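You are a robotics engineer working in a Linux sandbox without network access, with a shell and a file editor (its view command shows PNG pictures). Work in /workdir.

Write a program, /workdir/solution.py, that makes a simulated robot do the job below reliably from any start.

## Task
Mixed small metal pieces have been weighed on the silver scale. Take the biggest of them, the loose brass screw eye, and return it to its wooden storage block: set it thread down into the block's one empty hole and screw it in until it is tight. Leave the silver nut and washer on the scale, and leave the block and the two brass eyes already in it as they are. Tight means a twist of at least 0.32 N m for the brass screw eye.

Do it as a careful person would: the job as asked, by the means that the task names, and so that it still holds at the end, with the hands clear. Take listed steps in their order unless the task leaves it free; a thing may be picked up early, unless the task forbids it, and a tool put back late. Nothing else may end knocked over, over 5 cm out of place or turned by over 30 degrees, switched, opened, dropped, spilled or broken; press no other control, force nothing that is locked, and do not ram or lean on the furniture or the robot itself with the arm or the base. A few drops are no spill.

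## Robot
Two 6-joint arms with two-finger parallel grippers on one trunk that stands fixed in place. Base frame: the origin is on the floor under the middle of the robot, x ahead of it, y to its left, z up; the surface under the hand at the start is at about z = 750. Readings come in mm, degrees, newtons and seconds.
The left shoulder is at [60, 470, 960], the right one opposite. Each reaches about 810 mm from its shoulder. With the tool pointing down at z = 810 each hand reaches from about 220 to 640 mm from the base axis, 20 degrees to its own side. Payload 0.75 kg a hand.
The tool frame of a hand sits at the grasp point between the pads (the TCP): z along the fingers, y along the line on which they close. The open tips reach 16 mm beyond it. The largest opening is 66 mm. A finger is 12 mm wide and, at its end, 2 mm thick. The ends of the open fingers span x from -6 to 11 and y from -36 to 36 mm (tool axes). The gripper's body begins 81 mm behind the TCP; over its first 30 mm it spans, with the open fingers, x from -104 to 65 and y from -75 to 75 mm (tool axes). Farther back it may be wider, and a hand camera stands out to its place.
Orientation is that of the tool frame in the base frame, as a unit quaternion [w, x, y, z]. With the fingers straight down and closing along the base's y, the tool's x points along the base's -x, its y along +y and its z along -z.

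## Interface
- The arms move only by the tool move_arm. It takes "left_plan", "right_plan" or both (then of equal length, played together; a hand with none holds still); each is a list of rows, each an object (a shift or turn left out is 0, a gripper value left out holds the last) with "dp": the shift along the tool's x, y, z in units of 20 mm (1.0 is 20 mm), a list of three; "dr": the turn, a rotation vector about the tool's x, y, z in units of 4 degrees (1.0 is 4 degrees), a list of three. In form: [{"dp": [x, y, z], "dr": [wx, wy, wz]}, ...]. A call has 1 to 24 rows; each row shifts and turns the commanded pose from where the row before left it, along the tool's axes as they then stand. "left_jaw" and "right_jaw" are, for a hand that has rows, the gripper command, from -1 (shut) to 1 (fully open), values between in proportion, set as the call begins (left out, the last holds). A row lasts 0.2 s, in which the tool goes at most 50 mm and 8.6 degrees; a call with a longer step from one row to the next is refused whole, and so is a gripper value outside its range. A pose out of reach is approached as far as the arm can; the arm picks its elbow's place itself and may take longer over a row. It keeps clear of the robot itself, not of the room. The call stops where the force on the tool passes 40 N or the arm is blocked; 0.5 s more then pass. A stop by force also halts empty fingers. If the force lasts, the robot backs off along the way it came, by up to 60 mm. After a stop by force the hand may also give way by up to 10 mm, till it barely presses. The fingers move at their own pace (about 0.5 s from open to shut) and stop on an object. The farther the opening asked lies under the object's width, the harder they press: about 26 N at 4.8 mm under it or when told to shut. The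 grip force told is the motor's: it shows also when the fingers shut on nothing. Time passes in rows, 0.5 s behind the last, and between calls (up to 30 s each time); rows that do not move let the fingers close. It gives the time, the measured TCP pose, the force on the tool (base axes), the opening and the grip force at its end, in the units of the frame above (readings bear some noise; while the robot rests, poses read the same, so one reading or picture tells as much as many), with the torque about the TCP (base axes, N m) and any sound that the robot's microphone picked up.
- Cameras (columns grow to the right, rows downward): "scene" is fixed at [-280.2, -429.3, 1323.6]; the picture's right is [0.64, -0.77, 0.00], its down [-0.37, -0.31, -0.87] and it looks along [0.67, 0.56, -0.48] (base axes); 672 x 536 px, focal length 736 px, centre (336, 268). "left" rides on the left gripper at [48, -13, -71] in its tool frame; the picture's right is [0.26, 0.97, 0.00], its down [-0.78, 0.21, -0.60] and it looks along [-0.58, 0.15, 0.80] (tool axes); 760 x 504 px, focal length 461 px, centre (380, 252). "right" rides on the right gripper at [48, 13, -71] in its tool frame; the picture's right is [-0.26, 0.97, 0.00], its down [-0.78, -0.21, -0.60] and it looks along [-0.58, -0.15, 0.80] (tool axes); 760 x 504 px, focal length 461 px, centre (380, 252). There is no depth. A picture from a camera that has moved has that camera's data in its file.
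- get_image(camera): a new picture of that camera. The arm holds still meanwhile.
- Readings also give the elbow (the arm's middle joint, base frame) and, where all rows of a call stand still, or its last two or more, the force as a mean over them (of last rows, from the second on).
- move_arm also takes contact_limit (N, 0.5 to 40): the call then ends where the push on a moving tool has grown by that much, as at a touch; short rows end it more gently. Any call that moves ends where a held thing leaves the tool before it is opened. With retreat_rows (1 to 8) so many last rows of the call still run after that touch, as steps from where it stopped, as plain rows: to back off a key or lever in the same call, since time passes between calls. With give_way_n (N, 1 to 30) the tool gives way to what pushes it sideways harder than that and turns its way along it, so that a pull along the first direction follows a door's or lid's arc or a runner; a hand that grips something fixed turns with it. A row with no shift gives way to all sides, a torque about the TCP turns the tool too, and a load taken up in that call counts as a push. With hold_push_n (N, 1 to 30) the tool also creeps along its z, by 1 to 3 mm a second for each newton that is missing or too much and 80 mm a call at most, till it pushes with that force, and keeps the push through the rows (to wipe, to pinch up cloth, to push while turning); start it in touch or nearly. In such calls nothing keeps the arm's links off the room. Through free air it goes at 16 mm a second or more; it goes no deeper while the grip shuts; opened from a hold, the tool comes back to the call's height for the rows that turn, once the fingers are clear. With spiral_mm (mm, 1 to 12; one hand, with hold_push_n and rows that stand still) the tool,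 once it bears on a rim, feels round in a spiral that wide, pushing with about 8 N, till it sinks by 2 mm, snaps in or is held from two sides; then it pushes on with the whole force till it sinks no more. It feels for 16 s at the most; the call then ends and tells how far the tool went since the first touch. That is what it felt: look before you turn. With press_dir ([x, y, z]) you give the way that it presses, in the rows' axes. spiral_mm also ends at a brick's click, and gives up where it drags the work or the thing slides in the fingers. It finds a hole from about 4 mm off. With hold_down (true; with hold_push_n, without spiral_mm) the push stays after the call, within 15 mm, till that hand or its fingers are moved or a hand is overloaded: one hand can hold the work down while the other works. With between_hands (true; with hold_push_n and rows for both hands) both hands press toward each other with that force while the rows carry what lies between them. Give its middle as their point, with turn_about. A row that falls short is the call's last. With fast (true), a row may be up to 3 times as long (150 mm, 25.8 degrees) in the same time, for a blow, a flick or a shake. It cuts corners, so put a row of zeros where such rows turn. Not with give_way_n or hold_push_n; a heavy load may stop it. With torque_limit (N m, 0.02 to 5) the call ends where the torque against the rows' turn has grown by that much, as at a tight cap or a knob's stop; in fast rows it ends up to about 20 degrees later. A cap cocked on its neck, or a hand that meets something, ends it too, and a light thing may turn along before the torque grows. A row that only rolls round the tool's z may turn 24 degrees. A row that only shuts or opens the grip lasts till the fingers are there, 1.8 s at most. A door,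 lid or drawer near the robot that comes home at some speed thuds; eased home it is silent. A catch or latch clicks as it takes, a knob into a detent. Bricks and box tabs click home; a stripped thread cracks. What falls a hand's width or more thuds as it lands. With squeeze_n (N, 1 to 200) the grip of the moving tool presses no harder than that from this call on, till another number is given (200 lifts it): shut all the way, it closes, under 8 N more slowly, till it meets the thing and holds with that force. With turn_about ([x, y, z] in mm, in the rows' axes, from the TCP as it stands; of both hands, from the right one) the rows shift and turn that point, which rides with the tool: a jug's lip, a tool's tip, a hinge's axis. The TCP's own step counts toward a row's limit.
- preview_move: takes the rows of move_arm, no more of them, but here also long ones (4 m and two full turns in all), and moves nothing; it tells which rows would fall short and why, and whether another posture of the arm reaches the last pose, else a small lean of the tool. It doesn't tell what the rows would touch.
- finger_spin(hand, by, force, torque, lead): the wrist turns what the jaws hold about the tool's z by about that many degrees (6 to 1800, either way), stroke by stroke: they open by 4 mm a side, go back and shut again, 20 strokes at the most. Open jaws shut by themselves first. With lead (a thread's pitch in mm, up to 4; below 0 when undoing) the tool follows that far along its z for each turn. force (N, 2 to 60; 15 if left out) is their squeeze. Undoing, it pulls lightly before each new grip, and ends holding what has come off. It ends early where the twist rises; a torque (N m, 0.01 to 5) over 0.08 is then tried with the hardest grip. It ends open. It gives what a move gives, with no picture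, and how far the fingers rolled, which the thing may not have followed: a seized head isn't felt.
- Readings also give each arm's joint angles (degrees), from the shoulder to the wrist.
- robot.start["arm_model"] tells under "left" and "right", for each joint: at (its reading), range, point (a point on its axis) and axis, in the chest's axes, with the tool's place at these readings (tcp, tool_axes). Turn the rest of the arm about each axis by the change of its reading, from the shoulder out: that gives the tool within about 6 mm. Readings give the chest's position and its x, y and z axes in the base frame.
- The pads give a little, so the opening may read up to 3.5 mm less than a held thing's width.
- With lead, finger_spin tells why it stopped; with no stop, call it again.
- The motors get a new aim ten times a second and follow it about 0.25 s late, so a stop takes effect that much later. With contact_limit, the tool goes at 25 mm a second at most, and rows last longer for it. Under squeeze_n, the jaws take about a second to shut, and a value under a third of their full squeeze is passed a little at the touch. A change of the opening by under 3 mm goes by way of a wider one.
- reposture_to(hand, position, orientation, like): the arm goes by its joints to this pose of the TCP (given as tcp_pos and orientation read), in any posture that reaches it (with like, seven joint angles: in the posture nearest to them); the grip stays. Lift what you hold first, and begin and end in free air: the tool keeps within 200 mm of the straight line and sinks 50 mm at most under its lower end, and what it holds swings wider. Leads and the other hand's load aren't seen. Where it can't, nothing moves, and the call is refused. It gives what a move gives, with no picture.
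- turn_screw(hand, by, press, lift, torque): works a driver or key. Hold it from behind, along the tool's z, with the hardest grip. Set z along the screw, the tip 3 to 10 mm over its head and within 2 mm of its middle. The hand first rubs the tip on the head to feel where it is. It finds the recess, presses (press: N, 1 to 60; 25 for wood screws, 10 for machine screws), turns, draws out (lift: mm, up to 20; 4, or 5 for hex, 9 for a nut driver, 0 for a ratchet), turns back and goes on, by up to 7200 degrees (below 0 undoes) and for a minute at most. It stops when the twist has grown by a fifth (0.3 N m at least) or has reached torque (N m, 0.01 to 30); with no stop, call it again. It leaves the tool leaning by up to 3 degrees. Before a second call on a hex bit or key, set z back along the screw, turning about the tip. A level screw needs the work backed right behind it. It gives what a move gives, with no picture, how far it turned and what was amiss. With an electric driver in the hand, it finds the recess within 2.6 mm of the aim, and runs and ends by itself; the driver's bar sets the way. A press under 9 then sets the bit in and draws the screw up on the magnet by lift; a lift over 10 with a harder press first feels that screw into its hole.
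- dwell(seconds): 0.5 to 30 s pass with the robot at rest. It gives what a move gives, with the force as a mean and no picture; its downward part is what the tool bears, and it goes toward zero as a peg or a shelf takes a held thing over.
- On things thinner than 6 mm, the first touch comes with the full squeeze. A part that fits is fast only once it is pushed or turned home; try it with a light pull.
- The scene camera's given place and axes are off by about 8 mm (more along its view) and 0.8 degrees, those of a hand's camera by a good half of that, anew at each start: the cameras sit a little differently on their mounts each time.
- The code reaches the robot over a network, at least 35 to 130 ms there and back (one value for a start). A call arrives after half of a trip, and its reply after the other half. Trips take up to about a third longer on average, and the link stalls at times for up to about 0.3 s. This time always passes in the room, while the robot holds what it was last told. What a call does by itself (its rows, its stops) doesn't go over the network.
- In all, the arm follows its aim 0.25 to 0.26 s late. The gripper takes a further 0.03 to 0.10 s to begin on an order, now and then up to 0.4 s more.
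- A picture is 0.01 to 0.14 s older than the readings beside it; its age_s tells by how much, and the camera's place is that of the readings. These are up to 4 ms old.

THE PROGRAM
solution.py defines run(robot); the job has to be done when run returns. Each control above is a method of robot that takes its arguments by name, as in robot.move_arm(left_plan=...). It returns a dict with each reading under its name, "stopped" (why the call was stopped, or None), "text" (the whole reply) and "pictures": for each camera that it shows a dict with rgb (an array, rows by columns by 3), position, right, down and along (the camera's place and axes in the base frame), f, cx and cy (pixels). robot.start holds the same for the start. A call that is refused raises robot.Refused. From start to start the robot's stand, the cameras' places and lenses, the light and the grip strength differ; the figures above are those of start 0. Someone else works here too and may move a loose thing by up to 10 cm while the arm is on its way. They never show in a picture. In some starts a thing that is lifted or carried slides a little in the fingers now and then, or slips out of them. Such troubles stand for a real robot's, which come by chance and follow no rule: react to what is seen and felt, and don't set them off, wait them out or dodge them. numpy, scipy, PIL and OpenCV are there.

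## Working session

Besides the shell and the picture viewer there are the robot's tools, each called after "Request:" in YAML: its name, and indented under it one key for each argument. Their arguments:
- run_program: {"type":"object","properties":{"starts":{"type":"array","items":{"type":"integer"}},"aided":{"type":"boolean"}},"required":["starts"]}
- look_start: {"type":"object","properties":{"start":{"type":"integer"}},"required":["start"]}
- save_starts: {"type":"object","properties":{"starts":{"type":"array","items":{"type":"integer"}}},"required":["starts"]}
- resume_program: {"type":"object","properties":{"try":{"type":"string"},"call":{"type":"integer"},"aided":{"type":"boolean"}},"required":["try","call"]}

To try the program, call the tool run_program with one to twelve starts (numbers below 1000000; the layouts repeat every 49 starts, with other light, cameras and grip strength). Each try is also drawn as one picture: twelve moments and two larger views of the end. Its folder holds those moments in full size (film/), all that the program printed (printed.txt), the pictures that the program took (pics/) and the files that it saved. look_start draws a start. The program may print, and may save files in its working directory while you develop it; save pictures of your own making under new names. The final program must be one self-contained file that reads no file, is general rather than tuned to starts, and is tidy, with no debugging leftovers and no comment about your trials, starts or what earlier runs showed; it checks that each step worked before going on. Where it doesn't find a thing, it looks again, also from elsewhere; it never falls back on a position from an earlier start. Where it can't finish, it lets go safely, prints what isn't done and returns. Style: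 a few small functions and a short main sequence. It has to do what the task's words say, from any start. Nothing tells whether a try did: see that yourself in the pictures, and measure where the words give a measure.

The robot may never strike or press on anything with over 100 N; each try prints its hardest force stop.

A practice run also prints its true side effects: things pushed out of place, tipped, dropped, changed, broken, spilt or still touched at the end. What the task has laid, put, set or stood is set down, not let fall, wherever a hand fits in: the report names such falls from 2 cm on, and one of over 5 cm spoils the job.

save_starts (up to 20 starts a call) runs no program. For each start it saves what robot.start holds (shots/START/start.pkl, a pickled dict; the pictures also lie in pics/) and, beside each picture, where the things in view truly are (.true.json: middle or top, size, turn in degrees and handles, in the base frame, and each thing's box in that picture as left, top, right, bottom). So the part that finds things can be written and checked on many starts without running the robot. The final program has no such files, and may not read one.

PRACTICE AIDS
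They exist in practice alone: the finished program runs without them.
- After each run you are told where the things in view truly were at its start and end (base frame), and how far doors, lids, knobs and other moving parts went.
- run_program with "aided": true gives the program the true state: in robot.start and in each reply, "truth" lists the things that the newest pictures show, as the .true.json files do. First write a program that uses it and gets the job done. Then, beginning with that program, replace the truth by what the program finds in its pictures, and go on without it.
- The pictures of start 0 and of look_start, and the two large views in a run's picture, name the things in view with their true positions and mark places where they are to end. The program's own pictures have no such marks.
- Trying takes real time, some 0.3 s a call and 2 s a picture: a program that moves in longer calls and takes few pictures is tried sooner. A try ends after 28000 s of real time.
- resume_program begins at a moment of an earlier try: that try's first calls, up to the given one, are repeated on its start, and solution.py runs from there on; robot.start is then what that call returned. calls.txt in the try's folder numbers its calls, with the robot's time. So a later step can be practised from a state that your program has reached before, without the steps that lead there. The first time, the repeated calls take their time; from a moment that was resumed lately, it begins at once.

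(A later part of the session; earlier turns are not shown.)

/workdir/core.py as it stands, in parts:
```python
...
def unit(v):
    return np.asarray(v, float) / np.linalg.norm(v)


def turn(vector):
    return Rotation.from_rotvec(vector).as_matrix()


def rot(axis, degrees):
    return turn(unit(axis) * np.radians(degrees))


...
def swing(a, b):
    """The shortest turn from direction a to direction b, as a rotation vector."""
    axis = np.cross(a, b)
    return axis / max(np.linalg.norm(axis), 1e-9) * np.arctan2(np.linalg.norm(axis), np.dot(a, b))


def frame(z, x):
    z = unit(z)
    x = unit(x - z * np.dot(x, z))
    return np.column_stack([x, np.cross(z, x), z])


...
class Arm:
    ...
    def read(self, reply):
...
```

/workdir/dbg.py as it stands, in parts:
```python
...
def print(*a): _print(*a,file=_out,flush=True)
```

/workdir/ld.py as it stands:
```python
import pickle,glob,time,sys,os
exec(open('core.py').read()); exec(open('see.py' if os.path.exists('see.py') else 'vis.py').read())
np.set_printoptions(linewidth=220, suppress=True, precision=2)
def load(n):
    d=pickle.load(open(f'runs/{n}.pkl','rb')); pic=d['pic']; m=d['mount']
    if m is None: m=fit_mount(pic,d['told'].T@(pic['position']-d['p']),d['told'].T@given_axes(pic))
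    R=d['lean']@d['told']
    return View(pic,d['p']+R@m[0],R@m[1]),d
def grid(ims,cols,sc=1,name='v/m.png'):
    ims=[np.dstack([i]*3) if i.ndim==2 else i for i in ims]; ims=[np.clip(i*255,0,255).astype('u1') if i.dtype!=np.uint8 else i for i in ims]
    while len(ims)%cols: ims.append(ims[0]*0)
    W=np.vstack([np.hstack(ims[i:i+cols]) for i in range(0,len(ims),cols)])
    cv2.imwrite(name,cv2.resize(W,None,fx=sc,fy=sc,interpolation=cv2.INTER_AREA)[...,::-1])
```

View /workdir/v/m.png

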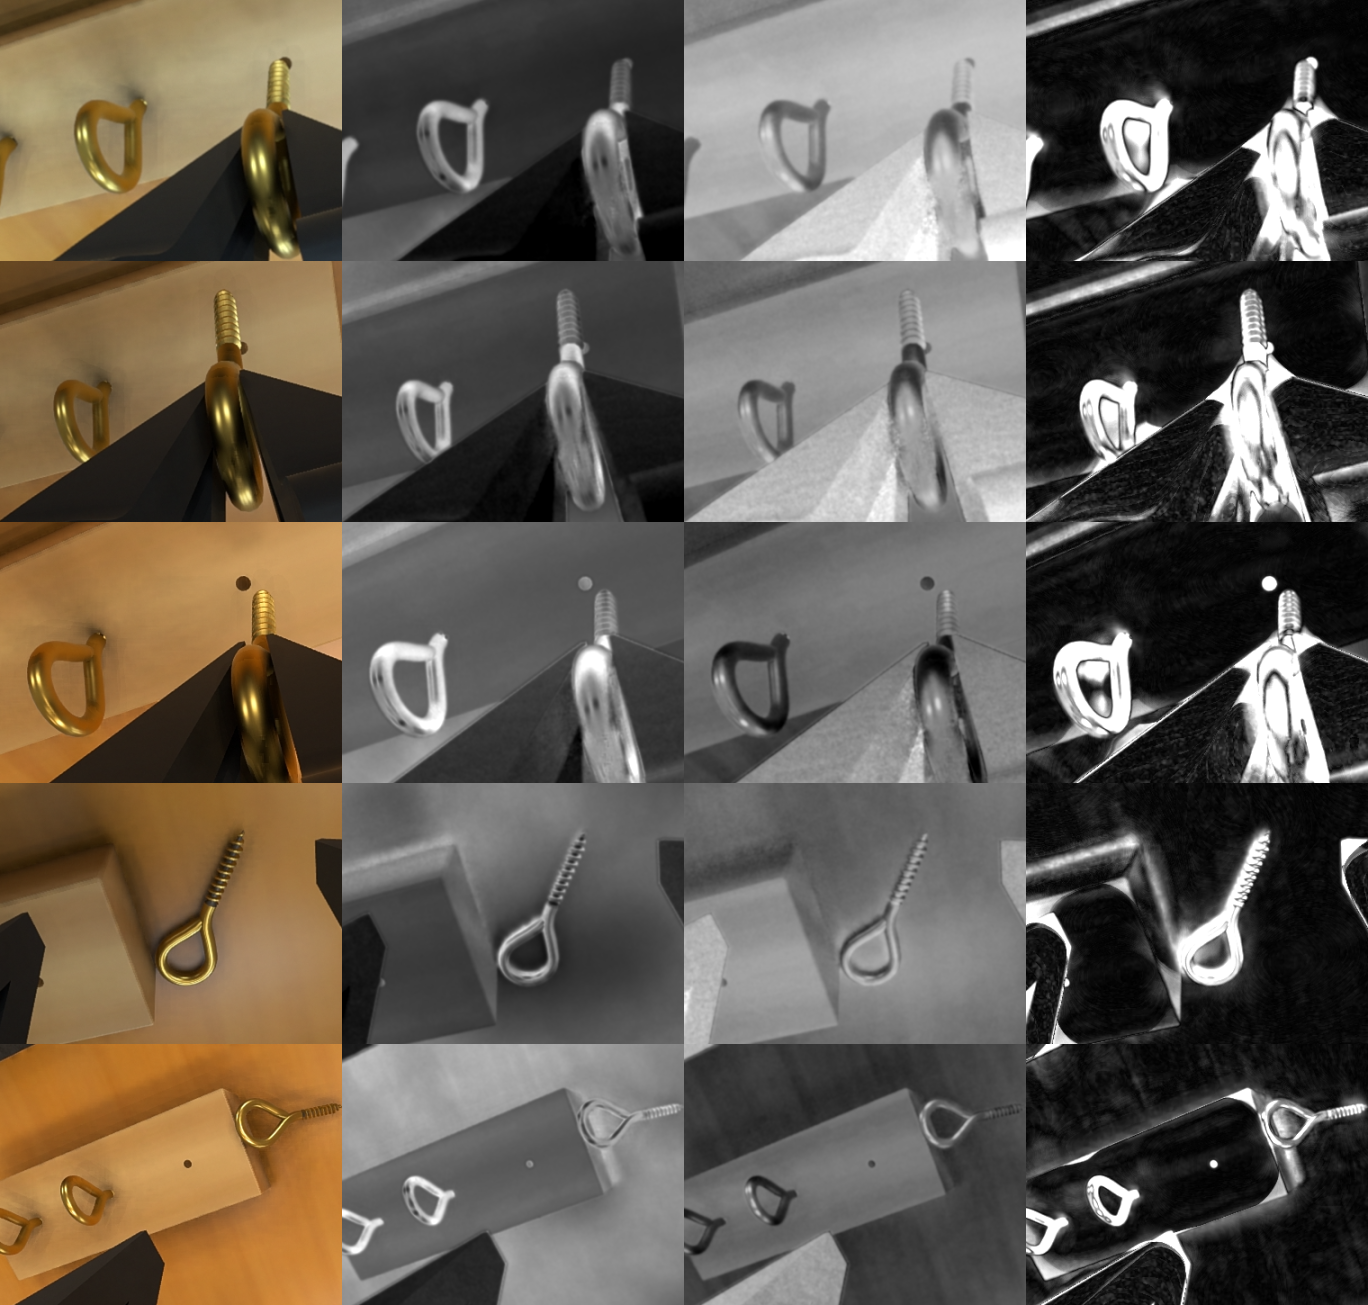

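```bash
cd /workdir && cat > see.py <<'E'


# ---------------------------------------------------------------- seeing

# Three edges of an open finger near its end (tool axes).
FINGER = np.array([[[13.75, 47.01, -10.0], [8.31, 36.43, 16.0]],
                   [[7.3, 33.36, 17.18], [-2.0, 33.16, 16.86]],
                   [[-2.0, 33.35, 16.0], [-14.99, 36.94, -20.0]]])
# An eye has its origin in the middle of the ring, y through the ring and z toward the tip.
WIRE, RING, FORK, TIP, PITCH, SEATED = 3.0, 13.0, 22.7, 69.0, 3.5, 35.0
# The block has its origin at the empty hole, x toward the two eyes and z up.
BLOCK_TOP, BLOCK_HEIGHT, HOLE, STANDING = np.array([[-40, -35], [160, -35], [160, 35], [-40, 35]]), 45.0, 2.3, (60, 120)


def eye_balls():
    """The eye as a chain of balls: x, y, z and radius."""
    arc = [(RING * np.sin(a), 0, RING * np.cos(a), WIRE) for a in np.radians(np.arange(55, 306, 5))]
    legs = [np.linspace(end, (0, 0, FORK, WIRE), 15)[1:] for end in (arc[0], arc[-1])]
    return np.vstack([arc, *legs, [(0, 0, z, min(WIRE, 0.33 * (TIP - z))) for z in np.arange(FORK + 1, TIP, 1.2)]])


EYE = eye_balls()
STANDING_EYES = np.vstack([EYE[EYE[:, 2] < 32][:, [1, 0, 2, 3]] * [1, 1, -1, 1] + [x, 0, SEATED, 0] for x in STANDING])


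def sample(image, uv):
    return map_coordinates(image, [uv[..., 1] - 0.5, uv[..., 0] - 0.5], order=1, mode='nearest')


def disc(radius):
    return cv2.getStructuringElement(cv2.MORPH_ELLIPSE, (2 * int(radius) + 1,) * 2)


class View:
    """A picture together with the pose of its camera."""

    def __init__(self, picture, p, R):
        self.rgb, self.f, self.centre, self.p, self.R = picture['rgb'], picture['f'], [picture['cx'], picture['cy']], p, R
        self.log = np.log(cv2.GaussianBlur(self.rgb.astype(np.float32), (0, 0), 0.8) + 8)
        self.light = self.log[..., :2].mean(2)
        self.yellow = self.light - self.log[..., 2]

    def project(self, points, p=None, R=None):
        c = (points - (self.p if p is None else p)) @ (self.R if R is None else R)
        return self.centre + self.f * c[..., :2] / np.maximum(c[..., 2:], 1.0)

    def sees(self, uv):
        return np.all((uv > 4) & (uv < np.array(self.rgb.shape[1::-1]) - 4), axis=-1)

    def flatten(self, feature, p, u, v, reach, size=1.0):
        """The feature on the plane through p along u (columns) and v (rows), in cells of that size."""
        g = np.arange(-reach + size / 2, reach, size)
        uv = (self.project(p + g[None, :, None] * u + g[:, None, None] * v) - 0.5).astype(np.float32)
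        return cv2.remap(feature, uv[..., 0], uv[..., 1], cv2.INTER_LINEAR), g

    def wires(self, p):
        """How much each pixel looks like brass wire that lies as far off as p, on any ground."""
        kernel = disc(np.clip(7 * self.f / np.linalg.norm(p - self.p), 6, 40))
        ridge = lambda image: cv2.morphologyEx(image, cv2.MORPH_TOPHAT, kernel)
        thin = ridge(self.yellow) + ridge(-self.log[..., 0]) + 2 * ridge(self.log[..., 1] - self.log[..., 0])
        return np.clip(thin / 0.5 - 0.2, 0, 1) * np.clip(self.yellow / 0.25 - 1.2, 0, 1)


def fit_mount(picture, p0, R0):
    """The camera's pose in tool axes, from the outline of the open fingers, and how far the outline is missed."""
    view = View(picture, p0, R0)
    value = picture['rgb'].max(2).astype(np.float32)
    level = np.log(cv2.GaussianBlur(value, (0, 0), 1.5) + 10)
    shifts = np.stack(np.meshgrid(*[np.arange(-70, 71, 2)] * 2), -1).reshape(-1, 1, 2)
    s, found = np.arange(-8, 8.1, 0.25), []
    for sign in (-1, 1):
        edges = FINGER * [1, sign, 1]
        ends = view.project(edges)
        uv = np.linspace(ends[:, 0], ends[:, 1], 20)[3:-3].reshape(-1, 2)
        normal = np.tile([unit((b - a)[::-1] * [-sign, sign]) for a, b in ends], (14, 1))
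        contrast = sample(level, uv + 4 * normal + shifts) - sample(level, uv - 4 * normal + shifts)
        uv = uv + shifts[np.clip(contrast, -1, 0.8).mean(1).argmax()]
        rise = gaussian_filter1d(sample(value, uv[:, None] + normal[:, None] * s[:, None]), 4, order=1)
        found.append((np.tile(edges, (14, 1, 1)), uv + normal * s[rise.argmax(1), None]))
    edges, uv = (np.concatenate(part) for part in zip(*found))

    def misses(x):
        a, b = view.project(edges, p0 + x[:3], turn(np.radians(x[3:])) @ R0).transpose(1, 0, 2)
        across = (b - a)[:, ::-1] * [1, -1] / np.linalg.norm(b - a, axis=1)[:, None]
        return np.r_[((uv - a) * across).sum(1), x[:3] / 6, x[3:] / 0.4]

    fit = least_squares(misses, np.zeros(6), loss='soft_l1', f_scale=0.7)
    return p0 + fit.x[:3], turn(np.radians(fit.x[3:])) @ R0, np.percentile(np.abs(fit.fun[:-6]), 85)


def covered(points, balls, camera, margin):
    """Which points the balls hide, or stand behind, as seen from the camera."""
    rays, to_balls = points - camera, balls[:, :3] - camera
    along = rays @ to_balls.T / np.linalg.norm(rays, axis=1)[:, None]
    return np.any((to_balls ** 2).sum(1) - along ** 2 < np.maximum(balls[:, 3] + margin, 0) ** 2, axis=1)


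def silhouette(balls, camera):
    """Points and outward normals of the outline of a chain of balls."""
    rays = balls[:, :3] - camera
    rays /= np.linalg.norm(rays, axis=1)[:, None]
    u = np.cross(rays, frame(rays.mean(0), np.array([0.3, 0.5, 0.8]))[:, 0])
    u /= np.linalg.norm(u, axis=1)[:, None]
    normals = np.vstack([u * np.cos(a) + np.cross(rays, u) * np.sin(a) for a in np.radians(np.arange(0, 360, 12))])
    points = np.tile(balls[:, :3], (30, 1)) + normals * np.tile(balls[:, 3:], (30, 1))
    keep = np.flatnonzero(~covered(points, balls, camera, -0.05))
    keep = keep[np.unique(np.round(points[keep] / 1.5), axis=0, return_index=True)[1]]
    return points[keep], normals[keep]


def find_edges(view, feature, points, normals, span, width=1):
    """Looks along each normal for the place where the feature falls; gives it, the normal in the picture and the fall."""
    uv = view.project(points)
    normal = view.project(points + 0.1 * normals) - uv
    normal /= np.linalg.norm(normal, axis=1)[:, None]
    s = np.arange(-span - 3, span + 3.1, 0.25)
    line = uv[:, None] + normal[:, None] * s[:, None]
    profile = np.mean([sample(feature, line + k * normal[:, None, ::-1] * [1, -1]) for k in np.linspace(-width, width, 3)], 0)
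    fall = -16 * gaussian_filter1d(profile, 4, order=1, mode='nearest')
    best = (fall * np.exp(-0.5 * (s / span) ** 2) * (np.abs(s) <= span)).argmax(1)
    uv = uv + normal * s[best, None]
    return uv, normal, fall[np.arange(len(best)), best] * view.sees(uv)


def fit_pose(view, edges_of, pose, sigma, spans):
    """Fits a thing's pose to its edges; sigma tells how far the pose may be off, along and about its own axes.
    Gives the pose, and for each edge point how well it is met."""
    p0, R0 = pose
    moved = lambda x: (p0 + R0 @ x[:3], R0 @ turn(np.radians(x[3:6])))
    x = np.zeros(7)
    for span in spans:
        points, uv, normal, weight, swells = edges_of(*moved(x), span)

        def misses(x):
            p, R = moved(x)
            return ((view.project(p + points @ R.T) - uv) * normal).sum(1) + x[6] * swells

        x = least_squares(lambda x: np.r_[misses(x) * weight, 2 * x / np.r_[sigma, 0.3]], x, loss='cauchy', f_scale=0.3 * span).x
    return moved(x), np.minimum(weight, 1) * (np.abs(misses(x)) < 1.5), points


def fit_eye(view, feature, pose, sigma, upto=TIP, spans=(10, 6, 4, 3)):
    """The eye's pose and the share of its outline that is seen there."""
    def edges_of(p, R, span):
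        points, normals = silhouette(EYE, (view.p - p) @ R)
        points, normals = points[points[:, 2] < upto], normals[points[:, 2] < upto]
        uv, normal, fall = find_edges(view, feature, p + points @ R.T, normals @ R.T, span)
        return points, uv, normal, np.clip(fall / 0.2 - 0.2, 0, 1), 1.0

    pose, met, _ = fit_pose(view, edges_of, pose, sigma, spans)
    return pose, met.mean()


def eye_pattern(degrees, upto):
    """The eye from above in cells of 1 mm, turned by that much: plus on the wire and minus beside it."""
    wire, beside = np.zeros((2, 400, 400), np.float32)
    for x, _, z, r in EYE[EYE[:, 2] < upto]:
        at = np.round(200 + 4 * rot(Z, degrees)[:2, :2] @ [z - (upto - 16) / 2, x]).astype(int).tolist()
        cv2.circle(wire, at, int(4 * r), 1, -1)
        cv2.circle(beside, at, int(4 * r) + 22, 1, -1)
    beside -= wire
    return 16 * cv2.resize(wire / wire.sum() - beside / beside.sum(), (100, 100), interpolation=cv2.INTER_AREA)


def search_eye(view, feature, pose, reach, angles, upto=TIP):
    """The best matches for the eye in the plane of a ring with that pose, the best first, each with its score."""
    p, R = pose
    flat, g = view.flatten(feature, p, R[:, 2], R[:, 0], reach + 50)
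    scores = np.array([cv2.matchTemplate(flat, eye_pattern(a, upto), cv2.TM_CCORR) for a in angles])
    best = scores.max(0)
    for _ in range(3):
        _, score, _, (column, row) = cv2.minMaxLoc(best)
        turned = R @ rot(Y, angles[scores[:, row, column].argmax()])
        yield (p + (column - reach) * R[:, 2] + (row - reach) * R[:, 0] - turned[:, 2] * (upto - 16) / 2, turned), score
        cv2.circle(best, (column, row), 20, -1, -1)


def block_rim():
    """Points along the rim of the block's top, and normals that point inward."""
    corners = np.c_[BLOCK_TOP, np.zeros(4)]
    sides = [np.linspace(a, b, int(np.linalg.norm(b - a) / 2.5))[2:-2] for a, b in zip(corners, np.roll(corners, -1, 0))]
    return np.vstack(sides), np.vstack([np.tile(np.cross(Z, unit(side[-1] - side[0])), (len(side), 1)) for side in sides])


def fit_block(view, pose, sigma, spans, held=None):
    """The block's pose from its rim, its two eyes and the hole; and the share of each that is seen."""
    ring = np.array([rot(Z, a)[:, 0] for a in range(0, 360, 15)])
    clear = 1 - cv2.dilate(((view.yellow < 0.4) & (view.light < 4.4)).astype(np.uint8), disc(8))
    parts = []

    def edges_of(p, R, span):
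        camera = (view.p - p) @ R
        parts.clear()
        for (points, normals), feature, full, width, swells in (
                (block_rim(), view.yellow - 0.5 * view.light, 0.08, 3, 0),
                (silhouette(STANDING_EYES, camera), view.yellow, 0.4, 1, 1),
                ((HOLE * ring, ring), -view.light, 0.25, 0, 0)):
            world = p + points @ R.T
            uv = view.project(world)
            shown = view.sees(uv) & (sample(clear, uv) > 0.5)
            if held is not None:
                shown &= ~covered(world, held, view.p, 1.2)
            if not swells:
                shown &= ~covered(points, STANDING_EYES, camera, 2.0)
            uv, normal, fall = find_edges(view, feature, world[shown], normals[shown] @ R.T, span, width)
            weight = np.clip(fall / full - 0.2, 0, 0.5 if swells else 1)
            parts.append((points[shown], uv, normal, weight, np.full(len(uv), swells)))
        return [np.concatenate(part) for part in zip(*parts)]

    pose, met, _ = fit_pose(view, edges_of, pose, sigma, spans)
    return pose, [(part > 0.3).sum() for part in np.split(met, np.cumsum([len(part[0]) for part in parts])[:-1])]


def search_block(view, p, reach):
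    """Likely poses of the block: a dark spot for the hole, with two brass rings in a row beside it."""
    flat, g = view.flatten(view.light, p, X, Y, reach, 0.5)
    around = cv2.erode(cv2.GaussianBlur(flat, (0, 0), 1), disc(10) - np.pad(disc(7), 3))
    spots = cv2.GaussianBlur(around - cv2.GaussianBlur(flat, (0, 0), 1.7), (0, 0), 1)
    brass = cv2.GaussianBlur(view.wires(p), (0, 0), 4)
    found = []
    for _ in range(6):
        _, depth, _, (column, row) = cv2.minMaxLoc(spots)
        cv2.circle(spots, (column, row), 20, -1, -1)
        hole = p + [g[column], g[row], 0]
        for R in [rot(Z, a) for a in range(0, 360, 2)] * (depth > 0.2):
            for stretch in (0.92, 1.0, 1.08):
                uv = view.project(hole + STANDING_EYES[:, :3] * [stretch, 1, 1] @ R.T)
                found.append((np.sqrt(sample(brass, uv) * view.sees(uv) + 1e-6).mean(), hole, R))
    return sorted(found, key=lambda item: -item[0])[:1]
E
cat >> ld.py <<'E'
def dots(im,v,pts,col=(255,0,255),r=14):
    for u in v.project(pts):
        if abs(u).max()<3000: cv2.circle(im,tuple(np.round((u-.5)*16).astype(int).tolist()),r,col,-1,cv2.LINE_AA,4)
def draw_eye(im,v,pose):
    p,R=pose; dots(im,v,p+silhouette(EYE,(v.p-p)@R)[0]@R.T,(0,0,255))
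def draw_block(im,v,pose):
    p,R=pose; dots(im,v,p+np.vstack([block_rim()[0],silhouette(STANDING_EYES,(v.p-p)@R)[0],[0,0,0]])@R.T)
def true_eye(d):
    e=[t for t in d['truth'] if 'brass' in t['name'] and t['centre'][2]!=804]
    return (e[0]['centre'],e[0]['yaw'],e[0]['tilt']) if e else None
E
cat > a2.py <<'E'
exec(open('ld.py').read())
ims=[]
for s in (1,2,4):
    pose=None
    for n in ('r9','r10','r11','r12','r13','r14'):
        v,d=load(f'022_start{s}/{n}'); t=time.time()
        if n in('r9','r14'):
            f=search_block(v,np.r_[d['p'][:2],795],200)
            if not f: print('none'); continue
            sc,h,R=f[0]; pose=(h,R)
        else: sc=0
        t1=time.time()
        pose,met=fit_block(v,pose,(15,15,15,5,5,5),(20,12,8,5,3,3))
        print(s,n,round(sc,2),pose[0],np.degrees(swing(Z,pose[1][:,2])),round(np.degrees(np.arctan2(pose[1][1,0],pose[1][0,0])),1),[int(m) for m in met],round(t1-t,2),round(time.time()-t1,2))
        im=v.rgb.copy(); draw_block(im,v,pose); ims.append(im[:300])
grid([ims[i] for i in (0,2,3,5,6,8,10,11,12,14,15,17)],3,.7)
E
python3 a2.py
```

```text
1 r9 0.9 [ 311.46 -169.93  793.34] [-0.48 -0.74  0.  ] -89.5 [122, 269, 24] 0.49 0.17
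1 r10 0 [ 311.18 -169.44  793.24] [-0.43 -0.79  0.  ] -89.4 [110, 312, 16] 0.0 0.18
1 r11 0 [ 310.69 -169.44  793.13] [-0.5  -0.77  0.  ] -89.5 [91, 282, 15] 0.0 0.16
1 r12 0 [ 311.59 -168.99  792.04] [-3.78 -1.91  0.  ] -90.8 [53, 0, 18] 0.0 0.14
1 r13 0 [ 311.27 -169.32  793.4 ] [-0.15 -0.12  0.  ] -89.4 [68, 148, 21] 0.0 0.17
1 r14 0.87 [ 312.07 -171.13  792.99] [-0.55 -0.41  0.  ] -89.8 [175, 334, 24] 0.24 0.2
2 r9 0.8 [ 319.13 -121.99  793.54] [-2.   -3.24  0.  ] -89.4 [129, 221, 24] 0.25 0.18
2 r10 0 [ 316.38 -119.64  793.76] [-1.85 -3.05  0.  ] -89.1 [105, 306, 13] 0.0 0.2
2 r11 0 [ 313.63 -119.18  793.24] [-2.2  -1.61  0.  ] -88.5 [65, 240, 9] 0.0 0.21
2 r12 0 [ 314.42 -118.78  792.79] [ -6.32 -11.52   0.  ] -90.6 [43, 0, 19] 0.0 0.14
2 r13 0 [ 317.55 -117.5   796.02] [-8.27 -0.84  0.  ] -86.2 [40, 53, 16] 0.0 0.17
2 r14 0.88 [ 317.1  -126.41  790.84] [-3.29 -2.5   0.  ] -91.7 [161, 352, 24] 0.2 0.19
4 r9 0.97 [ 305.21 -176.79  793.33] [-1.41  1.93  0.  ] -85.0 [118, 308, 24] 0.25 0.17
4 r10 0 [ 309.05 -176.37  794.09] [-1.43  1.88  0.  ] -85.0 [109, 327, 14] 0.0 0.18
4 r11 0 [ 309.64 -176.87  794.57] [-1.5   1.78  0.  ] -85.0 [87, 274, 21] 0.0 0.17
4 r12 0 [ 310.07 -177.18  795.04] [-8.43  3.75  0.  ] -87.6 [53, 0, 15] 0.0 0.14
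4 r13 0 [ 310.27 -176.94  794.86] [-1.63  2.36  0.  ] -84.9 [61, 122, 17] 0.0 0.15
4 r14 0.93 [ 312.67 -176.81  797.44] [ 0.67  2.31 -0.  ] -84.4 [160, 344, 24] 0.27 0.19
```

View /workdir/v/m.png

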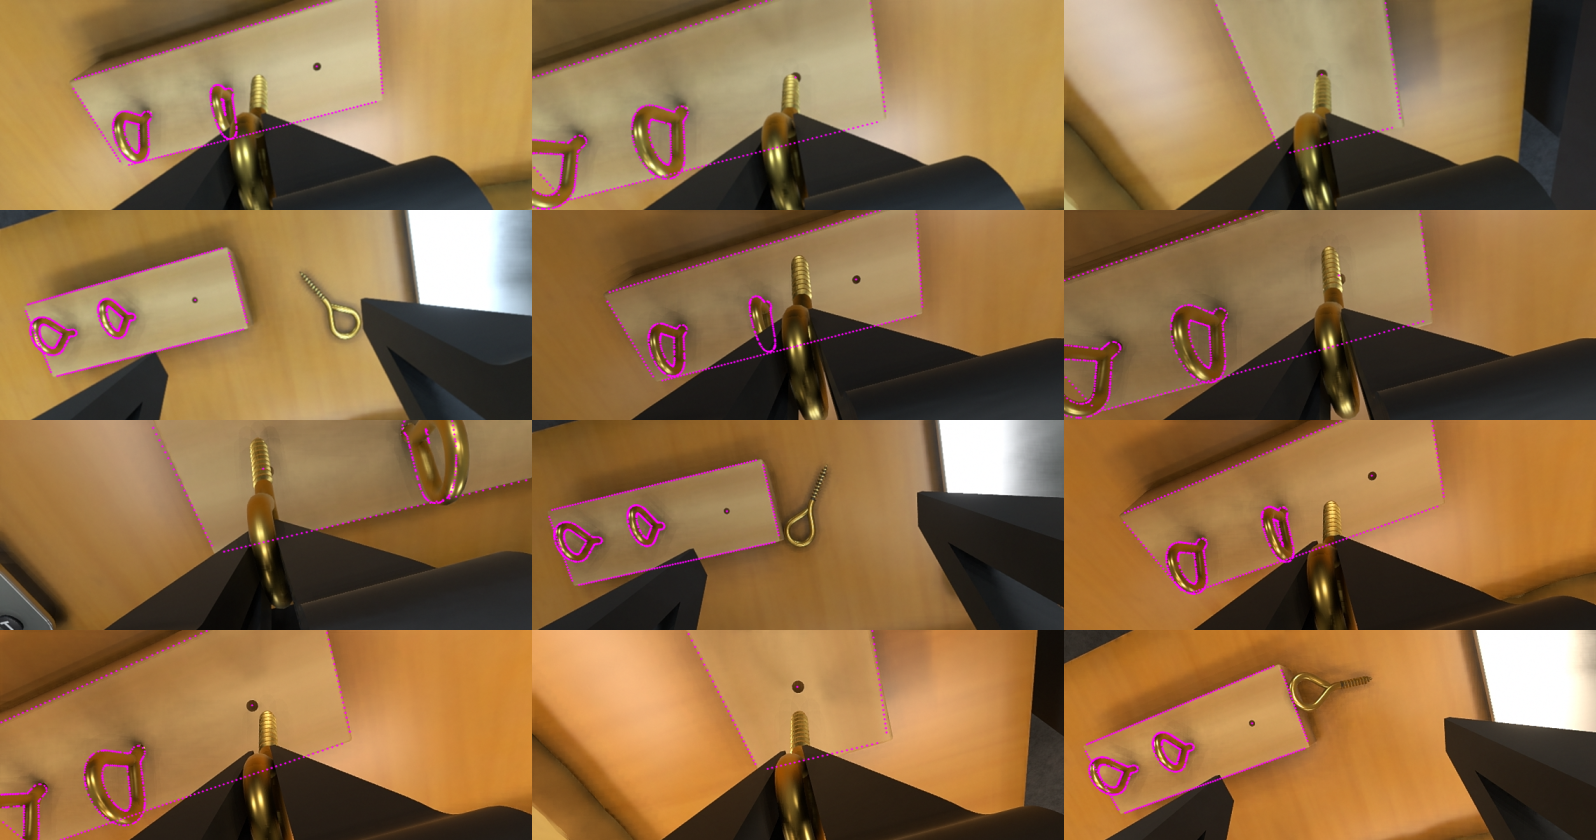

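```bash
cd /workdir; ls; cat core.py
```

```text
a1.py
a2.py
an12.py
anlog.py
base.py
chk.py
core.py
dbg.py
exp13.py
fing.pkl
fing.py
kin.py
last.sh
ld.py
mont.py
old
pics
pk.py
pre.py
rect.py
res.py
res2.py
runs
see.py
shots
solution.py
start0
t1.py
tab.py
v
vis.py
import cv2
import numpy as np
from scipy.ndimage import gaussian_filter1d, map_coordinates
from scipy.optimize import least_squares
from scipy.spatial.transform import Rotation

X, Y, Z = np.eye(3)
DOWN = np.diag([-1.0, 1.0, -1.0])
JOINTS = [0, 1, 3, 4, 5, 6]
PLAY = np.radians([0.14, 1.1, 0.35, 0.1, 0.1, 0.1])
STIFFNESS = np.array([43, 265, 227, 10.4, 37, 10.4]) * 1000
STILL = {'dp': [0, 0, 0]}


class Trouble(Exception):
    """A step did not work."""


def unit(v):
    return np.asarray(v, float) / np.linalg.norm(v)


def turn(vector):
    return Rotation.from_rotvec(vector).as_matrix()


def rot(axis, degrees):
    return turn(unit(axis) * np.radians(degrees))


def rotvec(R):
    return Rotation.from_matrix(R).as_rotvec()


def swing(a, b):
    """The shortest turn from direction a to direction b, as a rotation vector."""
    axis = np.cross(a, b)
    return axis / max(np.linalg.norm(axis), 1e-9) * np.arctan2(np.linalg.norm(axis), np.dot(a, b))


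def frame(z, x):
    z = unit(z)
    x = unit(x - z * np.dot(x, z))
    return np.column_stack([x, np.cross(z, x), z])


def rows_between(a, b):
    (p0, R0), (p1, R1) = a, b
    spin = rotvec(R0.T @ R1)
    n = int(max(np.linalg.norm(p1 - p0) / 45, np.degrees(np.linalg.norm(spin)) / 8.4)) + 1
    return [{'dp': ((R0 @ turn(spin * i / n)).T @ (p1 - p0) / n / 20).tolist(),
             'dr': (np.degrees(spin) / n / 4).tolist()} for i in range(n)]


class Arm:
    """One arm. Its aims lead the soft joints by their play and by the sag that it has seen so far."""

    def __init__(self, robot, side):
        self.robot, self.side = robot, side
        model, chest = robot.start['arm_model'][side], np.array(robot.start['chest position'])
        self.home = np.radians(model['at'])[JOINTS]
        self.limits = np.radians(model['range'])[JOINTS]
        self.pivots, self.axes = np.array(model['point'])[JOINTS] + chest, np.array(model['axis'])[JOINTS]
        self.tool = model['tcp'] + chest, Rotation.from_matrix(np.transpose(model['tool_axes'])).as_matrix()
        self.sag, self.slack, self.lean = np.zeros(6), PLAY, np.eye(3)
        self.read(robot.start)
        self.aim = self.p, self.R

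    def forward(self, q):
        R, t, pivots, axes = np.eye(3), np.zeros(3), [], []
        for pivot, axis, step in zip(self.pivots, self.axes, turn(self.axes * (q - self.home)[:, None])):
            pivots.append(R @ pivot + t)
            axes.append(R @ axis)
            t, R = t + R @ (pivot - step @ pivot), R @ step
        p = R @ self.tool[0] + t
        return p, R @ self.tool[1], np.vstack([np.cross(axes, p - np.array(pivots)).T, 200 * np.transpose(axes)])

    def inverse(self, p, R, q):
        """Joint angles near q for a pose, or None."""
        for _ in range(40):
            p0, R0, J = self.forward(q)
            miss = np.r_[p - p0, 200 * rotvec(R @ R0.T)]
            if np.linalg.norm(miss) < 0.01:
                return q
            step = np.linalg.solve(J.T @ J + 4 * np.eye(6), J.T @ miss)
            q = q + step * min(1, 0.3 / np.abs(step).max())
        return None

    def read(self, reply):
        get = lambda name: np.array(reply[f'{self.side}_{name}'], float)
        self.p, self.told = get('tcp_pos'), Rotation.from_quat(np.roll(get('orientation'), -1)).as_matrix()
        angles = np.radians(get('joint angles'))[JOINTS]
        self.q = self.inverse(self.p, self.told, angles)
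        if self.q is None:
            self.q = angles
        self.force, self.torque, self.width = get('wrist_force'), get('wrist_torque'), float(get('gripper_width'))

    @property
    def R(self):
        return self.lean @ self.told

    def route(self, p, R, step=30.0):
        """Joint angles along a straight way to a pose, rolling the way that the wrist can; None if out of reach."""
        R = self.lean.T @ R
        bend = swing(self.told[:, 2], R[:, 2])
        roll = rotvec((turn(bend) @ self.told).T @ R)[2]
        for roll in (roll, roll - 2 * np.pi * np.sign(roll)):
            n = int(max(np.linalg.norm(p - self.p) / step, np.degrees(np.hypot(np.linalg.norm(bend), roll)) / 7.6)) + 1
            path = [self.q]
            for k in np.arange(1, n + 1) / n:
                q = self.inverse(self.p + (p - self.p) * k, turn(bend * k) @ self.told @ turn(Z * roll * k), path[-1])
                if q is None or np.any(q < self.limits[:, 0] + 0.02) or np.any(q > self.limits[:, 1] - 0.02):
                    break
                path.append(q)
            else:
        return None

    def play(self, rows, **options):
        for i in range(0, len(rows), 24):
            reply = self.robot.move_arm(**{self.side + '_plan': rows[i:i + 24]}, **options)
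            self.read(reply)
            if reply['stopped']:
                self.aim = self.forward(self.q + self.sag)[:2]
                raise Trouble(reply['stopped'])

    def jaws(self, opening):
        self.play([STILL] * 3, **{self.side + '_jaw': opening / 33 - 1})

    def move(self, p, R, step=30.0, free=True):
        path = self.route(p, R, step)
        if path is None:
            raise Trouble(f'the {self.side} hand cannot reach {np.round(p)}')
        moving = np.abs(path - path[0]).max(0) > np.radians(0.06)
        ways = np.sign(np.diff(path, axis=0)) * moving
        rows = []
        for q in path + self.sag + np.vstack([ways[0], ways]) * self.slack:
            aim = self.forward(q)[:2]
            rows += rows_between(self.aim, aim)
            self.aim = aim
        self.play(rows + [STILL])
        if free:
            miss = np.clip(path[-1] - self.q, -0.03, 0.03)
            self.sag += 0.5 * miss
            self.slack = np.clip(self.slack + 0.2 * miss * ways[-1], 0.3 * PLAY, 2 * PLAY)
        self.last=ways[-1],path[-1],free

    def go(self, p, R, within=1.0, step=30.0):
        for _ in range(4):
            self.move(p, R, step)
            if max(np.linalg.norm(self.p - p), 100 * np.linalg.norm(rotvec(self.R @ R.T))) < within:
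                break
```

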